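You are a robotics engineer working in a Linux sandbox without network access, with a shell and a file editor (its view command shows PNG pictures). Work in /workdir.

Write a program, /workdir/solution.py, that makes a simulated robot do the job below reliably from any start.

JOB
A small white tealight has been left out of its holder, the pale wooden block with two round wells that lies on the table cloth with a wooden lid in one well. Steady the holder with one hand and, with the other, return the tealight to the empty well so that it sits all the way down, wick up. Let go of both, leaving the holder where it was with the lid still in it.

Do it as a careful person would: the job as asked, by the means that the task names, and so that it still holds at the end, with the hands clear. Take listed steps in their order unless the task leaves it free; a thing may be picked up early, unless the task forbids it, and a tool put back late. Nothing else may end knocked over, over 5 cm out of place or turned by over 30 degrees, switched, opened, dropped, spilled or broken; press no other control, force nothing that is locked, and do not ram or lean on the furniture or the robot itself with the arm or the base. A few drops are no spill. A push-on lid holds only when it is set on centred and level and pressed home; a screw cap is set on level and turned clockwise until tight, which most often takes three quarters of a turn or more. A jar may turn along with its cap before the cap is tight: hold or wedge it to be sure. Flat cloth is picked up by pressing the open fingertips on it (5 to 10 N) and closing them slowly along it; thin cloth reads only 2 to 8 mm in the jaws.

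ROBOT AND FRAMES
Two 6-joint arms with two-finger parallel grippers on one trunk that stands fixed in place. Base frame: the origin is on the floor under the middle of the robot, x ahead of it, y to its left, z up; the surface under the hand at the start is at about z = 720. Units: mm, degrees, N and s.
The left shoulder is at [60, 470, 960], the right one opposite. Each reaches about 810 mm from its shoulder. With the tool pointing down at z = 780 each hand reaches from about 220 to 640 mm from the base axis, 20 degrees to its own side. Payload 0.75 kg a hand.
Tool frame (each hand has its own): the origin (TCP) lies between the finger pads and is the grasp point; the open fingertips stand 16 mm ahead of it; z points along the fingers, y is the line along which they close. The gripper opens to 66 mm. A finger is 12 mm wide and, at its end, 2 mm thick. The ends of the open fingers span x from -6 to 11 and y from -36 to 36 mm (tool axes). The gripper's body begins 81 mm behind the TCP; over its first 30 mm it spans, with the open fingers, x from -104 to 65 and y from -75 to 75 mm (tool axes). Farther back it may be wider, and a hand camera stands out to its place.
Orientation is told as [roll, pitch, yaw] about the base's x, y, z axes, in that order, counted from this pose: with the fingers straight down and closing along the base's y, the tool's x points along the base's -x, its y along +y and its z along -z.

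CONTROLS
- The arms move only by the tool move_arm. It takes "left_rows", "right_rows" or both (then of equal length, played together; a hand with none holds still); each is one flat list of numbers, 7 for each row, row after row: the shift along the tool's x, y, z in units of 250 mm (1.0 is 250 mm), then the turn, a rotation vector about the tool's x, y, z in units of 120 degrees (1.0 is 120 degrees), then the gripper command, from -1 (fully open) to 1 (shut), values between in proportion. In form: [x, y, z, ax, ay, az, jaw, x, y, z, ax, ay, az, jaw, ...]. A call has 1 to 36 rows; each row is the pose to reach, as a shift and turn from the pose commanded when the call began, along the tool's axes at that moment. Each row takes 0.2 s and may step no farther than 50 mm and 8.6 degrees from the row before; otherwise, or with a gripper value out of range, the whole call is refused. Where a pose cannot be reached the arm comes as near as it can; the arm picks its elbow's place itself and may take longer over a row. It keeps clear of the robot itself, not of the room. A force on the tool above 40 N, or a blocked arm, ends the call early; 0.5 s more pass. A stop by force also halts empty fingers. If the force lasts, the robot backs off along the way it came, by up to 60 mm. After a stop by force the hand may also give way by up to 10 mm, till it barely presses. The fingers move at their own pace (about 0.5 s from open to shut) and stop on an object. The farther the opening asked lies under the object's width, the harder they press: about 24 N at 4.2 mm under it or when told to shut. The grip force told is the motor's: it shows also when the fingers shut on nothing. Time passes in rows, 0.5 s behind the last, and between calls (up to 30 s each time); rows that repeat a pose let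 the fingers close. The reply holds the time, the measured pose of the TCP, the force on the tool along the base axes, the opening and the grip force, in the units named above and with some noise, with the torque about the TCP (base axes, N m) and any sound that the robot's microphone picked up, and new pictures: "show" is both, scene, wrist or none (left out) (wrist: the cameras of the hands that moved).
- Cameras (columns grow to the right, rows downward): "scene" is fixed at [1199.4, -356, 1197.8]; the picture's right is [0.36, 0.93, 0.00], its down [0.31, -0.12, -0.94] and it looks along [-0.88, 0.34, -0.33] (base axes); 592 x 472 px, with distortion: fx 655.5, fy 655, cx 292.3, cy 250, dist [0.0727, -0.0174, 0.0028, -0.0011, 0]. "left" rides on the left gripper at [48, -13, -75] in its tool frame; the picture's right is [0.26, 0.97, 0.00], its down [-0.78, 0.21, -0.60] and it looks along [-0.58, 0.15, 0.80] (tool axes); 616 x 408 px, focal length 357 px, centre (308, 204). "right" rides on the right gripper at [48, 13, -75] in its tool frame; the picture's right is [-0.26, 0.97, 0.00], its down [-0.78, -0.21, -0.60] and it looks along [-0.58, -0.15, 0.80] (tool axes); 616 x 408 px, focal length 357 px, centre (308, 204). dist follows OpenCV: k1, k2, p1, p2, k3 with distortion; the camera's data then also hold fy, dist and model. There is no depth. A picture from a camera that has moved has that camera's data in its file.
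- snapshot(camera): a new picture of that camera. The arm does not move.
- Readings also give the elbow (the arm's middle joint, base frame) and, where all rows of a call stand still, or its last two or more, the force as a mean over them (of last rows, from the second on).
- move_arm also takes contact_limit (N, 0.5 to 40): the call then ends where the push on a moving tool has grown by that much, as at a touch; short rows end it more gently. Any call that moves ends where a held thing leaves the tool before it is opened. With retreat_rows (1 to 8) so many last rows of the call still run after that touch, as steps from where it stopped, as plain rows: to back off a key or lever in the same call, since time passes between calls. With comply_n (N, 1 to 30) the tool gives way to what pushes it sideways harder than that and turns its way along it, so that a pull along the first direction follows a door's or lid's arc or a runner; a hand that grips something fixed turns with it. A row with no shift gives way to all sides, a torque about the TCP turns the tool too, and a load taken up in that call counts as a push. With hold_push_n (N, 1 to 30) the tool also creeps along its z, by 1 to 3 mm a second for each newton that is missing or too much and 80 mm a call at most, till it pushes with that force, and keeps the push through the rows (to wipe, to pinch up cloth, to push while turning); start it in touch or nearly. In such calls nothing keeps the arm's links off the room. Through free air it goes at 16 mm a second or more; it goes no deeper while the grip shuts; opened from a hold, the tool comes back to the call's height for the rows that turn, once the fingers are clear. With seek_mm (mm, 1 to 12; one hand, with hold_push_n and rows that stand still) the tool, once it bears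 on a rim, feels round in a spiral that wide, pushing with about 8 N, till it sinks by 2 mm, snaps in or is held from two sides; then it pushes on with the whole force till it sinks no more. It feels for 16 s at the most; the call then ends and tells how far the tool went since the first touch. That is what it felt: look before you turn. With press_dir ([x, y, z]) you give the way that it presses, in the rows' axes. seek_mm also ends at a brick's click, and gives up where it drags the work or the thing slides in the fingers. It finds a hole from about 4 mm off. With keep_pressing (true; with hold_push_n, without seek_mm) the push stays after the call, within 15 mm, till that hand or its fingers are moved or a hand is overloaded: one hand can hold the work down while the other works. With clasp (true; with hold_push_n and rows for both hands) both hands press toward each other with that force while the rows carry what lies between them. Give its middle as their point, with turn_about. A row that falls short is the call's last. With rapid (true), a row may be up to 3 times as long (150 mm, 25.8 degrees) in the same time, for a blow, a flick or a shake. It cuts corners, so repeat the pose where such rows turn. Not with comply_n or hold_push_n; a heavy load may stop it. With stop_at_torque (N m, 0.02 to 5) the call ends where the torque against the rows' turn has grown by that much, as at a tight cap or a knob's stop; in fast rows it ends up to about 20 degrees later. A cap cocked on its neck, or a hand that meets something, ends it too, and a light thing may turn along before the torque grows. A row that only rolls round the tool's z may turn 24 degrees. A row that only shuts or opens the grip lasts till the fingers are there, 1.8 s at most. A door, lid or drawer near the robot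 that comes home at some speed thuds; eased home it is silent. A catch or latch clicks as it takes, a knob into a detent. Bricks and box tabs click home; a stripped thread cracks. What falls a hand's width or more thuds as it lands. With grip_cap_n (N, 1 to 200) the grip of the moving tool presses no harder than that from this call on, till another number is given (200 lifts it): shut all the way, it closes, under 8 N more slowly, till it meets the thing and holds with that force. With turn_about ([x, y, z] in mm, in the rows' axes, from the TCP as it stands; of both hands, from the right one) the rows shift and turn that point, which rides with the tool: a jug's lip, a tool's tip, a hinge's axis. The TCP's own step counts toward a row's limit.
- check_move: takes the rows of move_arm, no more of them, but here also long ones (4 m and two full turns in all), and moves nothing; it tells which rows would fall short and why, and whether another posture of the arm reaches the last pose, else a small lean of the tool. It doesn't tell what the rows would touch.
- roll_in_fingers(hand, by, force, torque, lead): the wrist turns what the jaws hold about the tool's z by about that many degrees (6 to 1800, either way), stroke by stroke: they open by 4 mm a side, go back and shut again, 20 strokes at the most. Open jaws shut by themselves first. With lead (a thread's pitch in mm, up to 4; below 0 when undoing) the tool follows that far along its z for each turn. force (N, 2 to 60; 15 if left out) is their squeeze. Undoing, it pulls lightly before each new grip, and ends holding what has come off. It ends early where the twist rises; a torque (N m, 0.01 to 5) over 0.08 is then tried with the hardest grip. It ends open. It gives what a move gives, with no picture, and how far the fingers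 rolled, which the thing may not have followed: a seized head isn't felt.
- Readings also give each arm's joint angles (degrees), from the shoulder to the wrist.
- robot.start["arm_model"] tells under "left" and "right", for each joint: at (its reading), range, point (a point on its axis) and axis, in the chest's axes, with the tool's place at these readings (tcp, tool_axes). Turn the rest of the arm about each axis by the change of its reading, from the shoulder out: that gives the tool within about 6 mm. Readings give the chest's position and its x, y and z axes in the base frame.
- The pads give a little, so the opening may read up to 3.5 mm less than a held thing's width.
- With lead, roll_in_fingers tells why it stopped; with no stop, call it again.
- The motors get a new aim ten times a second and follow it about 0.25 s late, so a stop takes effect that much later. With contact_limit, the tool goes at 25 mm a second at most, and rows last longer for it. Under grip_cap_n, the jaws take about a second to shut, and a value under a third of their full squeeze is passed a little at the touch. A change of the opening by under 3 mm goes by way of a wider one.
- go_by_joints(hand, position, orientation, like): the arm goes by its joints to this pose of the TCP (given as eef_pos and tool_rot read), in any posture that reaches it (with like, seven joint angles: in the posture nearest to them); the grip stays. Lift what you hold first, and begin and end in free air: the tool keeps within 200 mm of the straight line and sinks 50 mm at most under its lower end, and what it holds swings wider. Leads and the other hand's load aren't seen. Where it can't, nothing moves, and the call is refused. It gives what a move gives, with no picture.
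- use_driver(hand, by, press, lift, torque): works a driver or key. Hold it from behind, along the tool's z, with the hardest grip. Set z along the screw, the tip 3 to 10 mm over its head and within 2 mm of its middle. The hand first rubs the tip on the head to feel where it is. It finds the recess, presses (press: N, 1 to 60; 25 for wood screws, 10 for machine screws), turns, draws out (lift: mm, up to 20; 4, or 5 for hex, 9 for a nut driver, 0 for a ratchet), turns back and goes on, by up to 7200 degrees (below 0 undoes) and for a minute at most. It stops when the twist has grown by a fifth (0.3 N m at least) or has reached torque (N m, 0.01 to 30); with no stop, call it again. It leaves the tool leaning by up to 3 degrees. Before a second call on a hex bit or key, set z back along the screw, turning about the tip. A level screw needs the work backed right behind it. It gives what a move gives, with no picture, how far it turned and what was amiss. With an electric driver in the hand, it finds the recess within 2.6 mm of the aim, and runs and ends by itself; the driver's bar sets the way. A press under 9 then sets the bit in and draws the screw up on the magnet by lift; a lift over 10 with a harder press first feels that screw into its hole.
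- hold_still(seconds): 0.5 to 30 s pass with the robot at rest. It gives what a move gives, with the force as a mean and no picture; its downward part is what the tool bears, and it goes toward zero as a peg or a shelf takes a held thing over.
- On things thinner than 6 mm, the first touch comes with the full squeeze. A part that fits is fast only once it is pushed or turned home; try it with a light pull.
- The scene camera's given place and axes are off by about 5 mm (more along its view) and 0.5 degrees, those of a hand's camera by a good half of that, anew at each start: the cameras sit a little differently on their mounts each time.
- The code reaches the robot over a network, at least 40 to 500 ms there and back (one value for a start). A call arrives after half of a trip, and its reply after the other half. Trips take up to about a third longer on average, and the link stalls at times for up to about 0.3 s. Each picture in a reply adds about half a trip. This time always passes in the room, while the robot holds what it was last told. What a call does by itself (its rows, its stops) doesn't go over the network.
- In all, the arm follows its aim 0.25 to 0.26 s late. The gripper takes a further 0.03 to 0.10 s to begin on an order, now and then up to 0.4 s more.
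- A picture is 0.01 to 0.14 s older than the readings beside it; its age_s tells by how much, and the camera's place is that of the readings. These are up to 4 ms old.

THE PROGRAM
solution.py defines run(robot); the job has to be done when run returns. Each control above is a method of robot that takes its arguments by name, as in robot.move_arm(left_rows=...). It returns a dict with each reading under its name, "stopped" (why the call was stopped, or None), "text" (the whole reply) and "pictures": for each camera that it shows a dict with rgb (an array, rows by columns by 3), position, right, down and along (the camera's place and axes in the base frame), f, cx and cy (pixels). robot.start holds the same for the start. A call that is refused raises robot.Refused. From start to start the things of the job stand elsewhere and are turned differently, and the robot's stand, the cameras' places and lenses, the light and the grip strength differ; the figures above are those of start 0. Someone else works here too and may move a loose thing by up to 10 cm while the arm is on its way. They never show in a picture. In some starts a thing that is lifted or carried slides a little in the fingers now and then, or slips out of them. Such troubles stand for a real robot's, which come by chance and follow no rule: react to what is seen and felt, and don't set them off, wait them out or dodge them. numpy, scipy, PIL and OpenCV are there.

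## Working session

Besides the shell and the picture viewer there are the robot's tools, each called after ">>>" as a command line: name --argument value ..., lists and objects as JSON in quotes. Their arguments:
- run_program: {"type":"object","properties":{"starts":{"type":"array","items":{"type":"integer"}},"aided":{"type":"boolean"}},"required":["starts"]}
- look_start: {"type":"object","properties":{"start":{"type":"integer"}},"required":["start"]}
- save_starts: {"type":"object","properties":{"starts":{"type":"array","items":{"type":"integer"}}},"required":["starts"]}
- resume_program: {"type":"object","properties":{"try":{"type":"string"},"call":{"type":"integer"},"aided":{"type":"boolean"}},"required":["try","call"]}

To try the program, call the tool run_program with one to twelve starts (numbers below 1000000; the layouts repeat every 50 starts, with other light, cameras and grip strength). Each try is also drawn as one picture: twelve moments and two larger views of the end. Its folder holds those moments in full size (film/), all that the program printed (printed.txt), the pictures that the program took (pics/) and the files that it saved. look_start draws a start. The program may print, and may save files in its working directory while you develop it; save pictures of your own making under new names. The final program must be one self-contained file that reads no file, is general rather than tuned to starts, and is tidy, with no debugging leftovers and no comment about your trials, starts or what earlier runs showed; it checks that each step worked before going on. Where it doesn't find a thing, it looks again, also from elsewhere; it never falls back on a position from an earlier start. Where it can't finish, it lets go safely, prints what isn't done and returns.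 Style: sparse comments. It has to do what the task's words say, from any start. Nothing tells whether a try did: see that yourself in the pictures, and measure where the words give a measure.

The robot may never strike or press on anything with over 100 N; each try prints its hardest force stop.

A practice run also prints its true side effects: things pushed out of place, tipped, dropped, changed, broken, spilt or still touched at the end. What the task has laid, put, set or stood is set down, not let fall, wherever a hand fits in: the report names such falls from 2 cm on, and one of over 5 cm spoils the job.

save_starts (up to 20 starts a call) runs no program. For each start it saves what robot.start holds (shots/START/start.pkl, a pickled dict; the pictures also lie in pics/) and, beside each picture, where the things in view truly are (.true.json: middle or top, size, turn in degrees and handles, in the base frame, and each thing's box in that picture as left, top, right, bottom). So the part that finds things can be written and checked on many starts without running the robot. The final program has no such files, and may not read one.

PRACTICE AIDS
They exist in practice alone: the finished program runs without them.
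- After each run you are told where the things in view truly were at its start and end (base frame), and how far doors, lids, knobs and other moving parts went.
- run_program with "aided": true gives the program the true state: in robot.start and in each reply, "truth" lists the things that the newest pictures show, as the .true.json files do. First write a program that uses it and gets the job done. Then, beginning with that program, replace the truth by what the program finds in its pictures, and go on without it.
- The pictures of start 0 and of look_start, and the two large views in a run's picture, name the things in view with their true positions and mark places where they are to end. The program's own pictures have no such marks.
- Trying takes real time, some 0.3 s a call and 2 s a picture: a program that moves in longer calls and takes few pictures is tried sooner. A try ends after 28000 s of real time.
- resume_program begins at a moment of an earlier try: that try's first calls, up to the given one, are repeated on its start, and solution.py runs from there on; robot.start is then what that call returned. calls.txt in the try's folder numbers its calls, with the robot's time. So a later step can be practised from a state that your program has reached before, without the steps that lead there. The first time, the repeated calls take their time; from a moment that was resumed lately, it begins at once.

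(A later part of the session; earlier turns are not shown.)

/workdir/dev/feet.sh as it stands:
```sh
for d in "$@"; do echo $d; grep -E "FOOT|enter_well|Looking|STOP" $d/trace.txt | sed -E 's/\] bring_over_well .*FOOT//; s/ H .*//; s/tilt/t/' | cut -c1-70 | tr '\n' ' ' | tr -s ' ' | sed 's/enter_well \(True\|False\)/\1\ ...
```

```bash
cd /workdir; bash dev/feet.sh runs/014_start111 | cut -c1-330 | head -24; grep -E "see_in_hand|bring_over|truth" runs/014_start111/trace.txt | sed -n 20,60p | cut -c1-190; cat runs/014_start111/pics/000_left.json
```

```text
runs/014_start111
Looking again: the tealight is no longer where it was Looking again: the well cannot be made out past the tealight [37 [-79.5 -36.4 18.3] t 1.3 [39 [-31.1 -6. 14.9] t 0.5 [40 [-22.1 -3. 12.2] t 0.5 [41 [-15.6 -0.3 8.7] t 0.5 [42 [-10.7 1.8 7.3] t 0.5 [43 [-7.1 4.4 4.3] t 0.6 [44 [-6.2 4.9 4.1] t 0.6 [45 [-5.1 5.2 2.2] t 0.4 [45]
 [47 [-5.5 7.4 18.3] t 0.7 [48 [-3.7 9.1 16.6] t 0.9 [49 [-3.8 9.3 15.3] t 1.0 [50 [-4.2 9.5 11. ] t 0.5 [51 [-3.9 9.7 11. ] t 0.6 [52 [-2.9 10. 8.2] t 0.7 [53 [-1.7 10.1 6.4] t 0.8 [54 [-1.6 10.2 4.6] t 0.5 [54] False
 [56 [-2.9 10. 19.1] t 0.6 [57 [-3.6 10.1 14.5] t 0.4 [58 [-2.7 10.4 14.6] t 0.7 [59 [-2.1 10.6 11.9] t 0.8 [60 [-1.7 10.6 10.2] t 0.8 [61 [-0.6 10.7 9.7] t 1.1 [62 [-1. 10.7 8.5] t 1.0 [63 [-1.8 10.6 5.6] t 0.4 [63] False
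 [65 [-3.5 10.2 19.2] t 0.8 [66 [-2.5 10.3 17.7] t 0.9 [67 [-1. 10.5 18.4] t 1.4 [68 [-1.4 10.6 13.4] t 1.2 [69 [-0.9 10.5 12.5] t 1.2 [70 [-0.5 10.6 11. ] t 1.2 [71 [-0.4 10.5 10.8] t 1.2 [72 [-0.7 10.3 7.1] t 0.5 [72] False
 [74 [-2.5 9.8 21.7] t 0.9 [75 [-4.2 9.8 17.2] t 0.5 [76 [-5.8 9.9 11.3] t 0.2 [77 [-4.9 10.1 6.9] t 0.2 [78 [-3.2 10.1 6.3] t 0.3 [79 [-2.5 10. 5.7] t 0.3 [80 [-0.5 10. 5.7] t 0.5 [81 [ 0.7 10. 6.3] t 0.9 [81] False
 [83 [ 0.2 9.5 21. ] t 1.5 [84 [-2.9 9.4 16.6] t 1.2 [85 [-1.7 9.6 14.4] t 1.2 [86 [-2.1 9.5 11.3] t 1.0 [87 [-1.6 9.5 10. ] t 1.0 [88 [-1.5 9.6 9.8] t 1.0 [89 [-1.8 9.4 9.4] t 0.9 [90 [-2.5 9.6 4.5] t 0.4 [90] False
 Looking again: the tealight does not go into the well [109 [-47.7 -16.3 17.9] t 1.7 Looking again: the tealight has shifted too far in the fingers [125 [-60.3 -27.1 16.6] t 0.9 [126 [-39. -13.3 15.6] t 0.5 [127 [-24.4 -4.2 11.3] t 0.1 [128 [-16.1 -2.2 8.7] t 0.3 [129 [-10.7 3.4 4.5] t 0.5 [130 [-5.2 5.3 4.3] t 0.6 [131 [-4. 5.4
 [134 [-4. 5.5 17.7] t 0.6 [135 [-1.8 6.7 18.8] t 1.3 [136 [-2.8 7.1 15.2] t 1.3 [137 [-4.3 8.2 8. ] t 0.7 [138 [-4.2 8.3 6.5] t 0.7 [139 [-2.6 8.4 5.3] t 0.1 [140 [-1.2 8.6 6. ] t 0.5 [141 [0.2 8.6 4.9] t 1.0 [141] False
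 [143 [-0.1 8.5 20.3] t 1.7 [144 [-2.5 8.7 13.8] t 1.0 [145 [-2.9 8.7 13. ] t 0.9 [146 [-3.2 9. 10.6] t 0.8 [147 [-4.4 9. 6. ] t 0.3 [148 [-4.1 9.1 6.3] t 0.3 [149 [-4.3 9.1 5.2] t 0.3 [150 [-3.1 9.3 1.7] t 0.2 [150] False
 [152 [-2.9 9.7 17.4] t 0.5 [153 [-3.5 10. 12.6] t 0.6 [154 [-2.6 10.2 12.9] t 0.9 [155 [-2.8 10.2 11.4] t 0.8 [156 [-2.8 10.2 9.7] t 0.8 [157 [-2.5 10.3 8.9] t 0.7 [158 [-2.4 10.4 6.9] t 0.5 [159 [-2.2 10.5 5. ] t 0.5 [159] False
 [161 [-2.6 10.2 19.2] t 0.7 [162 [-3.3 10.3 16.3] t 0.7 [163 [-2.7 10.5 16.2] t 1.0 [164 [-1.1 10.6 12.9] t 1.1 [165 [ 0.6 10.7 13.7] t 1.6 [166 [ 0.4 10.7 11.8] t 1.5 [167 [-1.2 10.5 8.5] t 1.1 [168 [-1.8 10.6 4.3] t 0.6 [168] False
 [170 [-2.4 10.1 19.8] t 1.0 [171 [-4.4 10.1 16.4] t 0.8 [172 [-6.1 10.2 10.6] t 0.4 [173 [-4.6 10.2 8.1] t 0.2 [174 [-1.9 10.5 9.2] t 0.8 [175 [-1.4 10.4 9.2] t 1.0 [176 [-1.5 10.4 8. ] t 1.0 [177 [-2. 10.2 3.8] t 0.3 [177] False
 Looking again: the tealight does not go into the well [194 [-62.8 -23.6 17.6] t 0.8 [195 [-44.7 -12.3 16.1] t 0.6 [196 [-33.5 -6.2 14.2] t 0.4 [197 [-24.1 -3.7 10.6] t 0.3 [198 [-16.8 0.3 9. ] t 0.5 [199 [-12.4 3.5 5.9] t 0.4 [200 [-10.2 4.8 5. ] t 0.5 [201 [-7.2 6.9 2.8] t 0.5 [201] False
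 [203 [-9.1 6.7 17.6] t 0.8 [204 [-9.1 7.4 18. ] t 1.0 [205 [-7.4 9.2 20.3] t 1.3 [206 [-3.9 10.2 24.6] t 1.8 [207 [-1.9 10.3 26.8] t 2.1 [208 [-1.5 10.7 22.6] t 2.1 [209 [-0.3 11.5 19.1] t 1.9 [210 [-1. 11.9 15.8] t 1.7 [210] False
 [212 [-1.9 11.6 28.6] t 1.5 [213 [-0.8 11.8 26.1] t 1.7 [214 [ 1.4 12. 25.6] t 2.2 [215 [ 1. 12.2 21.2] t 2.0 [216 [-0.1 12.4 15.2] t 1.7 [217 [-0.6 12.6 13. ] t 1.7 [218 [-0.4 12.7 12.9] t 1.9 [219 [-1.3 12.6 9. ] t 1.5 [219] False
 [221 [-0.3 12.3 24.9] t 1.9 [222 [-0.7 12.5 21.8] t 1.8 [223 [-1.4 13.5 18.7] t 1.6 [224 [-2. 13.7 15.7] t 1.5 [225 [-1.9 13.8 13.1] t 1.5 [226 [-1.1 13.8 11.6] t 1.5 [227 [-1. 14. 11.3] t 1.5 [228 [-1.7 14. 9.1] t 1.3 [228] False
 [230 [-1.7 13.5 23.8] t 1.5 [231 [-3.3 13.6 18.4] t 1.2 [232 [-3.1 13.8 17.8] t 1.2 [233 [-3.4 13.9 15.2] t 1.2 [234 [-2.6 14.2 12.5] t 1.4 [235 [-2.8 14.1 11.2] t 1.3 [236 [-2.6 14.1 10.5] t 1.2 [237 [-3.3 14. 8.6] t 1.2 [237] False
 [239 [-4.4 13.3 23.1] t 1.4 [240 [-1.8 13.3 26.5] t 1.6 [241 [ 1.5 13.4 28.6] t 2.1 [242 [ 3.4 13.5 30.3] t 2.2 [243 [ 7.5 13.6 34.5] t 3.0 [244 [ 8.6 13.4 32.3] t 3.6 [245 [ 7.8 13.2 28.2] t 2.9 [246 [ 4.3 13.1 18.8] t 2.2 [246] False
 Looking again: the tealight does not go into the well [263 [-66.1 -31.6 16.6] t 1.4 [265 [-34.6 -8.5 14.8] t 0.9 [266 [-24. -2.8 12.4] t 0.6 [267 [-17.2 -1.8 8.5] t 0.6 [268 [-13.5 0.6 6.6] t 0.6 [269 [-10.6 2. 5.6] t 0.6 [270 [-8.7 5.1 4.5] t 0.4 [271 [-6.7 5.7 2.9] t 0.4 [271] False
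 [273 [-5.8 5.4 19.4] t 0.7 [274 [-5.2 7.4 16.3] t 0.8 [275 [-4.8 8.8 14.3] t 0.9 [276 [-5.2 9.3 9.8] t 0.8 [277 [-4.8 9.9 8.2] t 0.8 [278 [-4.8 10.3 7.7] t 0.9 [279 [-3.1 10.6 7.2] t 1.0 [280 [-2.3 10.8 5.8] t 1.0 [280] False
 [282 [-2.1 10.6 20.6] t 1.3 [283 [-4.1 10.8 16.6] t 1.1 [284 [-5. 10.9 13.6] t 0.9 [285 [-3.2 11.4 12.7] t 1.0 [286 [-2.7 11.5 9. ] t 1.0 [287 [-2.2 11.5 8.1] t 1.0 [288 [-2. 11.4 6.8] t 1.1 [289 [-2.1 11.3 5.3] t 1.0 [289] False
 [291 [ 0.5 10.7 22.2] t 1.6 [292 [-3.3 10.9 17. ] t 0.9 [293 [-1.8 11.1 15.1] t 1.1 [294 [ 3.2 11.2 16.4] t 2.3 [295 [ 0.8 11.3 11.3] t 1.8 [296 [-0.2 11.1 10.6] t 1.5 [297 [-0.6 11.1 8.3] t 1.3 [298 [-0.7 11. 6.9] t 1.2 [298] False
 [300 [-2.4 10.6 21. ] t 1.5 [301 [-3. 10.3 18.7] t 1.0 [302 [-0.6 10.6 17.9] t 1.6 [303 [-2.4 10.7 11.7] t 1.1 [304 [-2.3 10.7 11.4] t 1.1 [305 [-2.3 10.8 11. ] t 1.1 [306 [-2.9 10.9 9.1] t 0.9 [307 [-1.8 11. 7. ] t 1.0 [307] False
      truth 37 [('woo', [421.0, -99.0, 737.0], 0), ('tea', [350.0, -32.0, 778.0], 0)]
[37] see_in_hand [0.6 1.2 9.4] ax [-31.   -0.6] 0.00/0.00 sup 0.77 w 36.7
[37] bring_over_well ((-8, 4, 16), 15) FOOT [-79.5 -36.4  18.3] tilt 1.3 H [ 434.3 -100.5  756.7] ax [0.2 1.5] 0.98/0.42
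      truth 38 [('woo', [421.0, -99.0, 737.0], 0), ('tea', [386.0, -48.0, 776.0], 0)]
      truth 39 [('woo', [421.0, -99.0, 737.0], 0), ('tea', [400.0, -56.0, 775.0], 1)]
[39] see_in_hand [0.9 0.3 9.3] ax [-31.   -0.9] 0.00/0.00 sup 0.92 w 36.7
[39] bring_over_well ((-5, 2.2, 10),) FOOT [-31.1  -6.   14.9] tilt 0.5 H [ 431.6 -100.7  756.9] ax [0.1 1.6] 0.97/0.28
      truth 40 [('woo', [421.0, -99.0, 737.0], 0), ('tea', [408.0, -62.0, 772.0], 1)]
[40] see_in_hand [0.9 0.8 9.4] ax [-31.  -1.] 0.00/0.00 sup 0.87 w 36.7
[40] bring_over_well ((-2.6, 0.8, 5.5),) FOOT [-22.1  -3.   12.2] tilt 0.5 H [ 431.7 -100.9  756.5] ax [0.1 1.5] 0.85/0.24
      truth 41 [('woo', [421.0, -99.0, 737.0], 0), ('tea', [413.0, -66.0, 769.0], 1)]
[41] see_in_hand [0.9 0.8 9.4] ax [-31.  -1.] 0.00/0.00 sup 0.89 w 36.7
[41] bring_over_well ((-1, 0, 2),) FOOT [-15.6  -0.3   8.7] tilt 0.5 H [ 431.4 -100.6  756.8] ax [0.1 1.5] 0.89/0.22
      truth 42 [('woo', [421.0, -99.0, 737.0], 0), ('tea', [417.0, -69.0, 768.0], 1)]
[42] see_in_hand [0.9 0.4 9.3] ax [-31.1  -0.9] 0.00/0.00 sup 0.93 w 36.7
[42] bring_over_well ((-1, 0, 2),) FOOT [-10.7   1.8   7.3] tilt 0.5 H [ 431.  -101.   757.2] ax [0.  1.4] 0.94/0.22
      truth 43 [('woo', [421.0, -99.0, 737.0], 0), ('tea', [421.0, -70.0, 765.0], 1)]
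[43] see_in_hand [1.  0.4 9.4] ax [-31.1  -0.8] 0.00/0.00 sup 0.94 w 36.7
[43] bring_over_well ((-1, 0, 2),) FOOT [-7.1  4.4  4.3] tilt 0.6 H [ 430.6 -100.4  757.2] ax [0.1 1.4] 0.93/0.24
      truth 44 [('woo', [421.0, -99.0, 737.0], 0), ('tea', [422.0, -70.0, 765.0], 1)]
[44] see_in_hand [1.  0.6 9.4] ax [-31.1  -0.9] 0.00/0.00 sup 0.95 w 36.7
[44] bring_over_well ((-1, 0, 2),) FOOT [-6.2  4.9  4.1] tilt 0.6 H [ 430.7 -100.3  757.2] ax [0.1 1.3] 0.88/0.25
      truth 45 [('woo', [421.0, -99.0, 737.0], 0), ('tea', [423.0, -71.0, 763.0], 1)]
[45] see_in_hand [0.8 0.7 9.6] ax [-31.   -0.8] 0.00/0.00 sup 0.94 w 36.7
[45] bring_over_well ((-0.3, 0, -2.0), 1.5) FOOT [-5.1  5.2  2.2] tilt 0.4 H [ 430.6 -100.3  757.2] ax [0.1 1.4] 0.94/0.25
      truth 46 [('woo', [421.0, -99.0, 737.0], 0), ('tea', [423.0, -71.0, 777.0], 1)]
      truth 47 [('woo', [421.0, -99.0, 737.0], 0), ('tea', [425.0, -70.0, 779.0], 1)]
[47] see_in_hand [0.6 0.5 9.5] ax [-31.1  -1.2] 0.00/0.00 sup 0.93 w 36.7
[47] bring_over_well ((-8, 4, 16), 15) FOOT [-5.5  7.4 18.3] tilt 0.7 H [ 430.6 -100.8  756.9] ax [0.5 1.4] 0.86/0.38
      truth 48 [('woo', [421.0, -99.0, 737.0], 0), ('tea', [427.0, -70.0, 777.0], 1)]
[48] see_in_hand [0.9 0.6 9.5] ax [-31.1  -1.1] 0.00/0.00 sup 0.94 w 36.7
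[48] bring_over_well ((-5, 2.2, 10),) FOOT [-3.7  9.1 16.6] tilt 0.9 H [ 430.6 -100.9  756.4] ax [0.6 1.4] 0.84/0.38
      truth 49 [('woo', [421.0, -99.0, 737.0], 0), ('tea', [427.0, -70.0, 776.0], 1)]
[49] see_in_hand [0.6 0.5 9.6] ax [-31.1  -1.1] 0.00/0.00 sup 0.92 w 36.7
[49] bring_over_well ((-2.6, 0.8, 5.5),) FOOT [-3.8  9.3 15.3] tilt 1.0 H [ 430.4 -100.7  756.5] ax [0.8 1.3] 0.87/0.38
      truth 50 [('woo', [421.0, -99.0, 737.0], 0), ('tea', [427.0, -70.0, 772.0], 1)]
[50] see_in_hand [1.2 0.8 9.7] ax [-31.2  -0.8] 0.00/0.00 sup 1.00 w 36.7
[50] bring_over_well ((-1, 0, 2),) FOOT [-4.2  9.5 11. ] tilt 0.5 H [ 430.5 -100.5  756.6] ax [0.7 1.3] 0.86/0.35
[51] see_in_hand [1.1 0.8 9.8] ax [-31.2  -0.9] 0.00/0.00 sup 0.99 w 36.7
[51] bring_over_well ((-1, 0, 2),) FOOT [-3.9  9.7 11. ] tilt 0.6 H [ 430.6 -100.5  756.5] ax [0.7 1.3] 0.81/0.36
      truth 52 [('woo', [421.0, -99.0, 737.0], 0), ('tea', [428.0, -71.0, 769.0], 1)]
{"position": [341.4, 142.1, 1052.3], "right": [-0.2556, 0.9667, 0.0104], "down": [0.781, 0.2001, 0.5916], "along": [0.5699, 0.1593, -0.8061], "f": 356.6, "cx": 308.0, "cy": 204.0, "age_s": 0.111}
```

```bash
cd /workdir; ls; ls dev; ls runs | tail -30; wc -l dev/see.py dev/act.py; cat dev/act.py
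```

```text
dev
lst.py
pics
runs
shots
solution.py
start0
V.py
a2.py
act.py
act_011.py
act_012.py
arm.py
base.py
cal.py
e1.py
e2.py
e3.py
feet.sh
fingcal.py
hand.sh
ins.py
jl.py
kin.py
mont.py
pic.py
rev.py
see.py
t1.py
t2.py
t3.py
t4.py
t5.py
t_fing.py
tools.py
vis.py
vis2.py
wrap.py
x1.py
x2.py
x3.py
012_start3
012_start4
012_start5
012_start6
012_start7
012_start8
013_start50
013_start51
013_start52
013_start53
013_start54
013_start55
013_start56
013_start57
013_start58
013_start59
013_start60
013_start61
014_start100
014_start101
014_start102
014_start103
014_start104
014_start105
014_start106
014_start107
014_start108
014_start109
014_start110
014_start111
  448 dev/see.py
  589 dev/act.py
 1037 total


DOWN = np.diag([-1.0, 1.0, -1.0])
JOINTS = [0, 1, 3, 4, 5, 6]
PLAY = np.array([0.13, 1.25, 0.35, 0.12, 0.22, 0.08])  # half of each joint's friction dead band, degrees
REST = np.array([0, 0.2, 0, 0, 0, 0])  # aims within the dead band, bearing down a little
OPEN, SQUEEZE = 66.0, 22.0
HAND_LENGTH = 200.0
# Shoulder to wrist: the more an arm is stretched, the more its joints' friction reads as a collision.
EASY_REACH, LONG_REACH, FULL_REACH = 547.0, 572.0, 595.0
TIP = np.array([8.4, 0, 16.25])  # the fingertips' lower corner in the tool frame
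HOLDER_GRIP, HOLDER_TILT = np.array([-27.0, 0, -20]), 54.0
CUP_GRIP = np.array([-3.0, 0, -8.5])
LEAST_TILT, MOST_TILT = 31.0, 45.0  # any steeper, and the hands meet; any flatter, and the well is hard to see
# The tealight's foot on its way to the well (outward, sideways, up): slanted, so that no joint turns back.
GLIDE = ((-8, 4, 16), (-5, 2.2, 10), (-2.6, 0.8, 5.5), (-1, 0, 2))


def lean(tilt):
    """Tool axes with the fingers tilted from straight down toward +x, closing level."""
    return turn(-tilt * EY) @ DOWN


def angle_between(a, b):
    return np.degrees(np.arccos(np.clip(a @ b, -1, 1)))


def eased(length, least):
    """Shares of a way of so many full steps; they shrink toward its end, lest the arm overshoot."""
    left, shares = length, []
    while left > least:
        left -= np.clip(left / 2, least, 1)
        shares.append(1 - left / length)
    return shares + [1.0]


def hand_outline(opening):
    k = np.arange(0, 61, 4.0)[:, None]
    fingers = [[x, s * (opening / 2 + y), TIP[2]] + k * [dx, s * dy, -1]
               for s in (-1, 1) for x, dx in ((-1, -0.36), (TIP[0], 0.21)) for y, dy in ((0, 0.1), (1.6, 0.4))]
    body = np.linspace([65, -75, -81], [65, 75, -81], 11)
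    camera = np.linspace([62, -34, -64], [62, 34, -64], 5)
    return np.vstack(fingers), np.vstack([body, camera])


class Arm:
    """One arm: its readings, kinematics and the slack that friction leaves in its joints."""

    def __init__(self, name, start):
        self.name = name
        model, chest = start['arm_model'][name], np.array(start['chest position'], float)
        self.zero = np.array(model['at'])[JOINTS]
        self.points = np.array(model['point'])[JOINTS] + chest
        self.axes = unit(np.array(model['axis'])[JOINTS])
        self.tcp = np.array(model['tcp']) + chest
        self.tool = Rotation.from_matrix(np.array(model['tool_axes']).T).as_matrix()
        self.shoulder = self.points[1]
        self.slack = np.zeros(6)
        self.opening = OPEN
        self.mount = None
        self.q = self.zero
        self.read(start)
        self.home = self.p, self.R

    def read(self, reply, moved=False):
        self.p = np.array(reply[self.name + '_eef_pos'], float)
        self.R = Rotation.from_euler('xyz', reply[self.name + '_tool_rot'], degrees=True).as_matrix() @ DOWN
        q = np.array(reply[self.name + '_joint angles'], float)[JOINTS]
        if not moved:
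            self.slack = np.clip(self.slack - (q - self.q), -PLAY, PLAY)
        self.q = q
        self.width = reply[self.name + '_gripper_width']

    def jacobian(self, q):
        R, t, axes, points = np.eye(3), np.zeros(3), [], []
        for axis, point, angle in zip(self.axes, self.points, q - self.zero):
            axes.append(R @ axis)
            points.append(R @ point + t)
            step = turn(axis * angle)
            t, R = t + R @ (point - step @ point), R @ step
        return np.vstack([np.radians(np.cross(axes, R @ self.tcp + t - np.array(points))).T, np.transpose(axes)])

    def outward(self, point):
        return unit((point - self.shoulder) * [1, 1, 0])

    def aim(self, point, axis, axis_in_tool, swing=0.0):
        """Tool axes that lay an axis of the tool along a given one, the fingers pointing away from the shoulder."""
        way = turn(swing * UP) @ self.outward(point)
        along, up = axis @ way, axis[2]
        tilt = np.arccos(np.clip(-axis_in_tool[2] / np.hypot(along, up), -1, 1)) - np.arctan2(along, up)
        fingers = np.sin(tilt) * way - np.cos(tilt) * UP
        return Rotation.align_vectors([axis, fingers], [axis_in_tool, UP])[0].as_matrix()

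    def stretch(self, p, R):
        return np.linalg.norm(p - HAND_LENGTH * R[:, 2] - self.shoulder)

    def lookout(self, point, back, up):
        """A pose behind and above a point from which the hand's camera sees it."""
        p = point - back * self.outward(point) + up * UP
        poses = [(p, self.aim(point, UP, lean(tilt)[2])) for tilt in np.arange(LEAST_TILT, 56, 2)]
        return next((pose for pose in poses if self.stretch(*pose) < EASY_REACH), poses[-1])

    def rows_to(self, goal, goal_axes, step):
        """Rows along a straight line; each joint's aim leads it by its dead band."""
        shift, spin = goal - self.p, turn_of(goal_axes @ self.R.T)
        length = max(np.linalg.norm(shift) / step, np.linalg.norm(spin) / 5.5)
        q, J = self.q, self.jacobian(self.q)

        def commanded(share):
            lead = J @ self.slack
            return self.p + share * shift + lead[:3], turn(lead[3:]) @ turn(share * spin) @ self.R

        p0, R0 = commanded(0)
        poses, done = [], 0.0
        for share in eased(length, min(2 / step, 1)):
            dq = np.linalg.solve(J.T @ J + 1e-3 * np.eye(6), J.T @ np.r_[shift, spin])
            levers = np.maximum(np.linalg.norm(J[:3], axis=0), 1.2)
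            play = PLAY * [1, min(levers[1] / 11, 1.15), 1, 1, 1, 1]
            self.slack = np.where(abs(dq) * levers > 0.35, np.sign(dq) * play, self.slack)
            if not poses:
                poses.append(commanded(0))
            q = q + np.clip(dq * (share - done), -25, 25)
            J, done = self.jacobian(q), share
            poses.append(commanded(share))
        rows = [np.zeros(6)]
        for p, R in poses:
            row = np.r_[R0.T @ (p - p0), turn_of(R0.T @ R)]
            gap = row - rows[-1]
            parts = int(max(np.linalg.norm(gap[:3]) / 48, np.linalg.norm(gap[3:]) / 8.2)) + 1
            rows += list(np.linspace(rows[-1], row, parts + 1)[1:])
        return rows[1:]

    def rows_to_rest(self):
        """Takes the lead off the joints, which would otherwise creep on."""
        change = self.jacobian(self.q) @ (REST - self.slack)
        self.slack = REST.copy()
        return [np.r_[change[:3] @ self.R, change[3:] @ self.R]] * 3

    def encode(self, rows):
        jaw = np.clip(1 - 2 * self.opening / OPEN, -1, 1)
        return [float(v) for row in rows for v in (*(row[:3] / 250), *(row[3:] / 120), jaw)]


class Setback(Exception):
    """A step did not work out; the job goes on from what is then seen."""


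class Job:
    def __init__(self, robot):
        self.robot, self.pictures = robot, dict(robot.start['pictures'])
        self.arms = [Arm(name, robot.start) for name in ('left', 'right')]
        self.picker, self.steadier = self.arms
        self.axis = None  # from the lid's well toward the empty one
        self.holder = self.cup = None  # where each was last seen
        self.holder_by = {}  # each hand sees the holder a little elsewhere
        self.holder_lost, self.steadying = True, False
        self.carrier = self.in_hand = None
        self.failed_swings, self.fetches = [], 0  # since the last grip that held

    # Moving and looking

    def send(self, arm, rows, look=False, **options):
        if look:
            options['show'] = 'wrist'
        try:
            reply = self.robot.move_arm(**{arm.name + '_rows': arm.encode(rows)}, **options)
        except self.robot.Refused as refusal:
            raise Setback(f'a move of the {arm.name} hand was refused: {refusal}') from refusal
        for each in self.arms:
            each.read(reply, each is arm)
        self.pictures.update(reply['pictures'])
        if reply['stopped']:
            arm.slack[:] = 0
            raise Setback(f'the {arm.name} hand was stopped: {reply["stopped"]}')

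    def go(self, arm, p, R, step=25.0, look=False):
        while True:
            rows = arm.rows_to(p, R, step)
            if len(rows) < 36:
                return self.send(arm, rows + rows[-1:], look)
            self.send(arm, rows[:36])
            step *= 1.5

    def go_home(self, arm):
        if np.linalg.norm(arm.p - arm.home[0]) > 30:
            self.go(arm, *arm.home, step=35)

    def set_jaws(self, arm, opening, look=False):
        arm.opening = opening
        self.send(arm, arm.rows_to_rest(), look, grip_cap_n=SQUEEZE)

    def view(self, arm):
        return View(self.pictures[arm.name], arm.mount)

    def fresh_view(self, camera, mount=None):
        self.pictures.update(self.robot.snapshot(camera=camera)['pictures'])
        return View(self.pictures[camera], mount)

    def calibrate(self):
        for arm in self.arms:
            for _ in range(3):
                shift, rotation, support = fit_mount(self.pictures[arm.name], arm.p, arm.R)
                if support > 0.8:
                    arm.mount = shift, rotation
                    break
                self.go(arm, arm.p - 40 * UP, arm.R, look=True)

    def views_around(self):
        """The scene as it is, then with the hands out of the way, then from either hand at several places."""
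        yield self.fresh_view('scene')
        self.let_go_of_holder()
        for arm in self.arms:
            self.go_home(arm)
        yield self.fresh_view('scene')
        for arm in self.arms:
            side = np.sign(arm.shoulder[1])
            for x, y in ((330, 130), (500, 130), (470, -20), (320, -40)):
                self.go(arm, *arm.lookout(np.array([x, side * y, TABLE_Z]), 90, 150), look=True)
                yield self.view(arm)
            self.go_home(arm)

    def find(self, search, name):
        for view in self.views_around():
            fit = search(view)
            if fit:
                return fit
        raise Setback(f'the {name} is nowhere to be seen')

    def sight(self, arm, point, search):
        for back, up in ((70, 75), (125, 115)):
            self.go(arm, *arm.lookout(point, back, up), look=True)
            fit = search(self.view(arm))
            if fit:
                return fit
        return None

    def close_in(self, arm, fit, grip_pose, follow, offsets, tolerance, name):
        """Brings the open hand to its grip in steps, with a look after each."""
        offsets = offsets + [(0, 0, 0)] * 6
        for offset in offsets:
            p, R, frame = grip_pose(fit)
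            self.go(arm, p + frame @ offset, R, step=12, look=True)
            before, fit = fit, follow(self.view(arm), fit)
            if fit is None or np.linalg.norm(fit.t - before.t) > (20 if offset is offsets[0] else 7):
                raise Setback(f'the {name} is no longer where it was')
            p, R, frame = grip_pose(fit)
            if not any(offset) and (abs((arm.p - p) @ frame) < tolerance).all():
                return fit
        raise Setback(f'the hand does not get round the {name}')

    # The holder

    def search_holder(self, view):
        """The holder with its x toward the empty well."""
        fit = search_holder(view)
        if fit is None:
            return None
        side = empty_side(view, fit) if self.axis is None else self.axis @ fit.R[:, 0]
        if abs(side) < 0.12:
            return None
        return fit if side > 0 else fit._replace(R=fit.R @ turn(180 * UP))

    def locate_holder(self):
        self.holder = self.find(self.search_holder, 'holder')
        self.holder_lost, self.holder_by = False, {}
        self.cup = self.cup or search_cup(View(self.pictures['scene']))
        if self.axis is None:
            self.axis = self.holder.R[:, 0]
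            self.steadier, self.picker = sorted(self.arms, key=lambda arm: arm.shoulder @ self.axis)

    def steady_holder(self):
        arm = self.steadier

        def grip_pose(fit):
            R = fit.R @ lean(HOLDER_TILT)
            return fit.t + fit.R @ HOLDER_GRIP - R @ TIP, R, fit.R

        def follow(view, fit):
            fit = fit_model(view, holder_edges, fit.R, fit.t, stiffness(5, 1, 1), slide=20)
            return fit if fit.support > 0.5 else None

        arm.opening, self.holder_lost = OPEN, True
        p, R, frame = grip_pose(self.holder)
        self.go(arm, p + frame @ [-80, 0, 70], R, look=True)
        fit = self.search_holder(self.view(arm))
        if fit is None or np.linalg.norm(fit.t - self.holder.t) > 45:
            raise Setback('the holder is not where it was seen')
        fit = self.close_in(arm, fit, grip_pose, follow, [(-42, 0, 38), (-16, 0, 15)], (5, 3, 4), 'holder')
        self.set_jaws(arm, 0)
        if abs(arm.width - BLOCK[1]) > 4:
            raise Setback('the fingers missed the holder')
        self.holder = self.holder_by[arm] = fit
        self.axis, self.holder_lost, self.steadying = fit.R[:, 0], False, True

    def let_go_of_holder(self):
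        arm = self.steadier
        if self.steadying:
            self.steadying = False
            self.set_jaws(arm, OPEN)
            self.go(arm, arm.p - 25 * self.axis + 45 * UP, arm.R, step=10)
            self.go(arm, arm.p - 70 * self.axis + 70 * UP, arm.R)

    def inspect_holder(self):
        """Looks into the well from close by."""
        arm = self.picker
        arm.opening = OPEN
        for known in (self.holder_by.get(arm), None):
            fit = known or self.sight(arm, well_of(self.holder), self.search_holder)
            if fit:
                self.go(arm, *arm.lookout(well_of(fit), 31, 46), look=True)
                view = self.view(arm)
                fit = best_of(fit_model(view, holder_edges, fit.R, fit.t, stiffness(5, 2, 2), slide)
                              for slide in (0, 30))
                if fit.support > 0.45:
                    self.holder_by[arm] = fit
                    return view, fit
        self.holder_lost = not self.steadying
        raise Setback('the well cannot be made out')

    # The tealight

    def cup_grip(self, arm, cup, tilt, swing):
        R = arm.aim(cup.t, cup.R[:, 2], lean(tilt)[2], swing)
        frame = R @ lean(tilt).T
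        return cup.t + frame @ CUP_GRIP - R @ TIP, R, frame

    def plan_grip(self, arm, cup, for_well):
        """Tilt, swing and opening that are in reach and keep the hand clear of the holder."""
        holder = self.holder_by.get(arm, self.holder)
        over_well = Fit(holder.R, well_of(holder) + CUP_H * UP)
        most_tilt, reach = (MOST_TILT, LONG_REACH) if for_well else (MOST_TILT + 8, FULL_REACH)
        plans = []
        for tilt in np.arange(LEAST_TILT, most_tilt + 1, 2):
            later = arm.stretch(*self.cup_grip(arm, over_well, tilt, 0)[:2]) if for_well else 0
            for swing, opening in itertools.product(range(-75, 76, 15), (58, 48)):
                p, R, _ = self.cup_grip(arm, cup, tilt, swing)
                stretch = max(arm.stretch(p, R), later)
                fingers, body = (holder_distance(holder, part @ R.T + p).min() for part in hand_outline(opening))
                if stretch < reach and body > 5:
                    cost = (abs(swing) / 30 + tilt / 15 - opening / 20 + max(8 - fingers, 0) / 2
                            + max(stretch - EASY_REACH, 0) / 15 + 0.7 * self.failed_swings.count(swing))
                    plans.append((cost, tilt, swing, opening))
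        return min(plans)[1:] if plans else None

    def make_way(self, arm, cup, margin):
        """Takes the other hand away where it would hinder this one."""
        if arm is self.steadier:
            self.let_go_of_holder()
            self.go_home(self.picker)
        elif (cup.t - well_of(self.holder_by[arm])) @ self.axis < -margin:
            self.let_go_of_holder()

    def height_of(self, cup):
        """The height above the table of what the tealight stands on."""
        return BLOCK[2] if cup.t[2] > self.holder_by[self.picker].t[2] else 0.0

    def sight_cup(self, arm):
        cup, self.cup = self.cup, None
        ground = TABLE_Z + self.height_of(cup)
        for _ in range(4):
            self.make_way(arm, cup, 20)
            guess, cup = cup, self.sight(arm, cup.t, lambda view: search_cup(view, ground))
            if cup is None:
                break
            if np.linalg.norm(cup.t - guess.t) < 40:
                self.make_way(arm, cup, 8)
                return cup
        raise Setback('the tealight is not where it was seen')

    def pick_up(self, arm, cup, tilt, swing, opening):
        def follow(view, fit):
            fit = fit_model(view, cup_edges, fit.R, fit.t, stiffness(5, 1, 20), slide=20)
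            return fit if cup_quality(view, fit) > 0.5 else None

        arm.opening = opening
        self.failed_swings.append(swing)
        cup = self.close_in(arm, cup, lambda fit: self.cup_grip(arm, fit, tilt, swing), follow,
                            [(-32, 0, 42), (-12, 0, 20), (-3, 0, 7)], (2.5, 4, 2), 'tealight')
        self.set_jaws(arm, 0, look=True)
        if abs(arm.width - 2 * CUP_R + 1) > 3:
            raise Setback('the fingers missed the tealight')
        self.failed_swings, self.fetches = [], 0
        self.carrier, self.in_hand = arm, Fit(arm.R.T @ cup.R, (cup.t - arm.p) @ arm.R)
        self.see_in_hand()
        height = arm.p[2] + BLOCK[2] + 16 - self.height_of(cup)
        for _ in range(3):
            self.go(arm, np.r_[arm.p[:2], height], arm.R, step=10, look=True)
            self.see_in_hand()
            if arm.p[2] > height - 5:
                return
        raise Setback('the tealight does not lift')

    def see_in_hand(self):
        """Measures anew how the tealight sits in the fingers."""
        arm = self.carrier
        if arm.width < 2 * CUP_R - 8:
            raise Setback('the tealight has slipped out')
        view, R, t = self.view(arm), arm.R @ self.in_hand.R, arm.p + arm.R @ self.in_hand.t
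        cup = fit_model(view, cup_edges, R, t, stiffness(3, 3, 20), slide=8)
        if cup.support < 0.8:
            others = [fit_model(view, cup_edges, turn(pitch * arm.R[:, 1]) @ R, t, stiffness(6, 6, 20), slide=36)
                      for pitch in (0, -12, 12)]
            best = best_of(others)
            cup = best if best.support > cup.support + 0.1 else cup
        if cup.support < 0.5:
            raise Setback('the tealight cannot be made out in the fingers')
        self.in_hand = Fit(arm.R.T @ cup.R, (cup.t - arm.p) @ arm.R)
        return view, cup

    def carry_pose(self, foot, axis):
        """The hand's pose that puts the tealight's foot at a point and its wick along an axis."""
        arm, axis_in_tool = self.carrier, self.in_hand.R[:, 2]
        R = arm.aim(foot, axis, axis_in_tool)
        if np.linalg.norm(turn_of(R @ arm.R.T)) < 1.3:
            R = arm.R
        return foot - R @ (self.in_hand.t - CUP_H * axis_in_tool), R

    def check_grip(self):
        axis = self.in_hand.R[:, 2]
        below_fingers = (TIP - self.in_hand.t) @ axis + CUP_H
        tilt = np.degrees(np.arctan2(-axis[0], -axis[2]))
        if not (LEAST_TILT - 6 < tilt < MOST_TILT + 6 and abs(axis[1]) < 0.15 and below_fingers > 5):
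            raise Setback('the tealight has shifted too far in the fingers')

    def set_down(self):
        """Stands the tealight on the cloth beside the holder."""
        arm = self.carrier
        holder = self.holder_by.get(arm, self.holder)
        up, axis = holder.R[:, 2], self.in_hand.R[:, 2]
        spot = holder.t + holder.R @ [65, 80 * np.sign(-holder.R[0, 1]), -BLOCK[2]]
        tilt = np.clip(np.degrees(np.arctan2(-axis[0], -axis[2])), LEAST_TILT, MOST_TILT + 8)
        R = arm.aim(spot, up, lean(tilt)[2])
        middle = R @ (self.in_hand.t - CUP_H / 2 * axis)
        lowest = (np.vstack([cup_outline(self.in_hand), TIP]) @ R.T @ up).min()
        p = spot - middle + (middle @ up - lowest) * up
        self.go(arm, np.r_[arm.p[:2], max(arm.p[2], holder.t[2] + 40)], arm.R, step=10)
        for height, step in ((BLOCK[2] + 15, 20), (8, 10), (-1, 3)):
            self.go(arm, p + height * up, R, step=step)
        self.carrier = None
        self.set_jaws(arm, 56)
        self.cup = Fit(np.eye(3), spot + CUP_H * UP)
        self.go(arm, arm.p + 70 * UP, arm.R, step=15)
        if arm is self.steadier:
            self.go_home(arm)

    def fetch_cup(self):
        """Ends with the tealight in the picker; from an awkward place it is first moved to a handier one."""
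        for _ in range(4):
            if self.cup is None:
                self.cup = self.find(search_cup, 'tealight')
            direct = self.fetches % 6 < 4 and self.plan_grip(self.picker, self.cup, True) is not None
            arm = self.steadier if not direct and self.plan_grip(self.steadier, self.cup, False) else self.picker
            self.fetches += 1
            self.cup = self.sight_cup(arm)
            plan = self.plan_grip(arm, self.cup, direct)
            if plan:
                self.pick_up(arm, self.cup, *plan)
                if direct:
                    return
                self.set_down()
        raise Setback('the tealight is out of reach')

    def bring_over_well(self, offset, step=2.0):
        """Moves the tealight's foot to an offset from the well's mouth; returns where it then is, and its tilt."""
        arm = self.picker

        def well_frame(holder):
            side = unit(np.cross(holder.R[:, 2], arm.outward(holder.t)))
            return np.c_[np.cross(side, holder.R[:, 2]), side, holder.R[:, 2]]

        holder = self.holder_by[arm]
        self.check_grip()
        self.go(arm, *self.carry_pose(well_of(holder) + well_frame(holder) @ offset, holder.R[:, 2]), step, look=True)
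        view, cup = self.see_in_hand()
        holder = fit_model(view.without(cup_outline(cup)), holder_edges, holder.R, holder.t, stiffness(3, 0.5, 0.5),
                           slide=14)
        if holder.support < 0.55:
            raise Setback('the well cannot be made out past the tealight')
        self.holder_by[arm] = holder
        foot = (cup.t - CUP_H * cup.R[:, 2] - well_of(holder)) @ well_frame(holder)
        return foot, angle_between(cup.R[:, 2], holder.R[:, 2])

    def enter_well(self):
        """One glide into the well; true if the tealight then hangs upright inside it."""
        for offset in GLIDE[1:]:
            foot, _ = self.bring_over_well(offset)
        for _ in range(3):
            if -2 < foot[0] < 0.3 and abs(foot[1]) < 0.7:
                break
            foot, _ = self.bring_over_well(GLIDE[-1])
        depth = 2.0
        for _ in range(4):
            foot, tilt = self.bring_over_well((-0.3, 0, -depth), 1.5)
            if foot[2] < -4 or tilt > 4 or (foot[2] > -1 and np.hypot(*foot[:2]) > 1):
                break
            depth = 6.0 if foot[2] < -1 else 2.5
        return foot[2] < -4 and tilt < 4

    def insert(self):
        arm = self.picker
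        for _ in range(6):
            for _ in range(3):
                if self.bring_over_well(GLIDE[0], 15)[0][2] > GLIDE[1][2] + 2:
                    break
            if self.enter_well():
                self.carrier = None
                self.set_jaws(arm, 50)
                self.go(arm, arm.p + 25 * UP, arm.R, step=8)
                return
            self.go(arm, arm.p + 14 * UP, arm.R, step=4)
        raise Setback('the tealight does not go into the well')

    def level_cup(self, cup):
        """Rocks a cocked tealight level with the shut fingertips, so that it sinks into the well."""
        arm, holder = self.picker, self.holder_by[self.picker]
        up, R = holder.R[:, 2], arm.R
        hinge, tilt = unit(np.cross(up, cup.R[:, 2])), angle_between(up, cup.R[:, 2])
        spot = 13 * np.cross(up, hinge) + CUP_H / 2 * up
        path = [(tilt, 16), (tilt, 4), (tilt * 2 / 3, 0), (tilt / 3, 0), (0, 0), (0, -5), (0, -9)]
        self.set_jaws(arm, 0)
        for angle, clear in path:
            tip = well_of(holder) + 3 * up + turn(angle * hinge) @ (spot + clear * up)
            self.go(arm, tip - R @ TIP, R, step=8 if clear > 10 else 2.5)
        self.go(arm, arm.p + 30 * UP, R, step=8)

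    # The whole job

    def attempt(self, first):
        """One go from the present state; true if it finds the tealight seated."""
        if self.holder_lost:
            self.locate_holder()
        if first:
            self.steady_holder()
        view, holder = self.inspect_holder()
        if is_seated(view, holder):
            return True
        if not is_bare(view, holder):
            cup = search_cup(view, holder.t[2])
            if cup and abs((cup.t - holder.t) @ holder.R[:, 2] - CUP_H) < 6:
                self.cup = cup
            elif cup := search_cocked(view, holder):
                self.level_cup(cup)
                return False
        self.fetch_cup()
        if not self.steadying:
            self.go(self.picker, *self.carry_pose(holder.t + holder.R @ [110, 0, 16], holder.R[:, 2]), step=15)
            self.steady_holder()
        self.insert()
        return False

    def free_hands(self):
        """Sets down what is still carried and lifts the idle hands clear."""
        if self.carrier and self.carrier.width > 2 * CUP_R - 8:
            self.set_down()
        self.carrier = None
        for arm in self.arms:
            if arm.p[2] < TABLE_Z + 85 and not (arm is self.steadier and self.steadying):
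                self.set_jaws(arm, max(arm.opening, 56))
                self.go(arm, np.r_[arm.p[:2], TABLE_Z + 100], arm.R, step=12)

    def work(self):
        """Returns why the tealight is not seated, or None."""
        problem = 'it does not stay down'
        for count in range(16):
            try:
                self.free_hands()
                if self.attempt(count == 0):
                    if not self.steadying:
                        return None
                    self.let_go_of_holder()
            except Setback as setback:
                problem = str(setback)
                print('Looking again:', problem)
        return problem

    def withdraw(self):
        for step in (self.free_hands, self.let_go_of_holder, *(partial(self.go_home, arm) for arm in self.arms)):
            try:
                step()
            except Setback as setback:
                print('While letting go:', setback)


def run(robot):
    job = Job(robot)
    job.calibrate()
    problem = job.work()
    job.withdraw()
    print(f'Not done: the tealight is not seated ({problem}).' if problem else 'The tealight sits in its well.')
```

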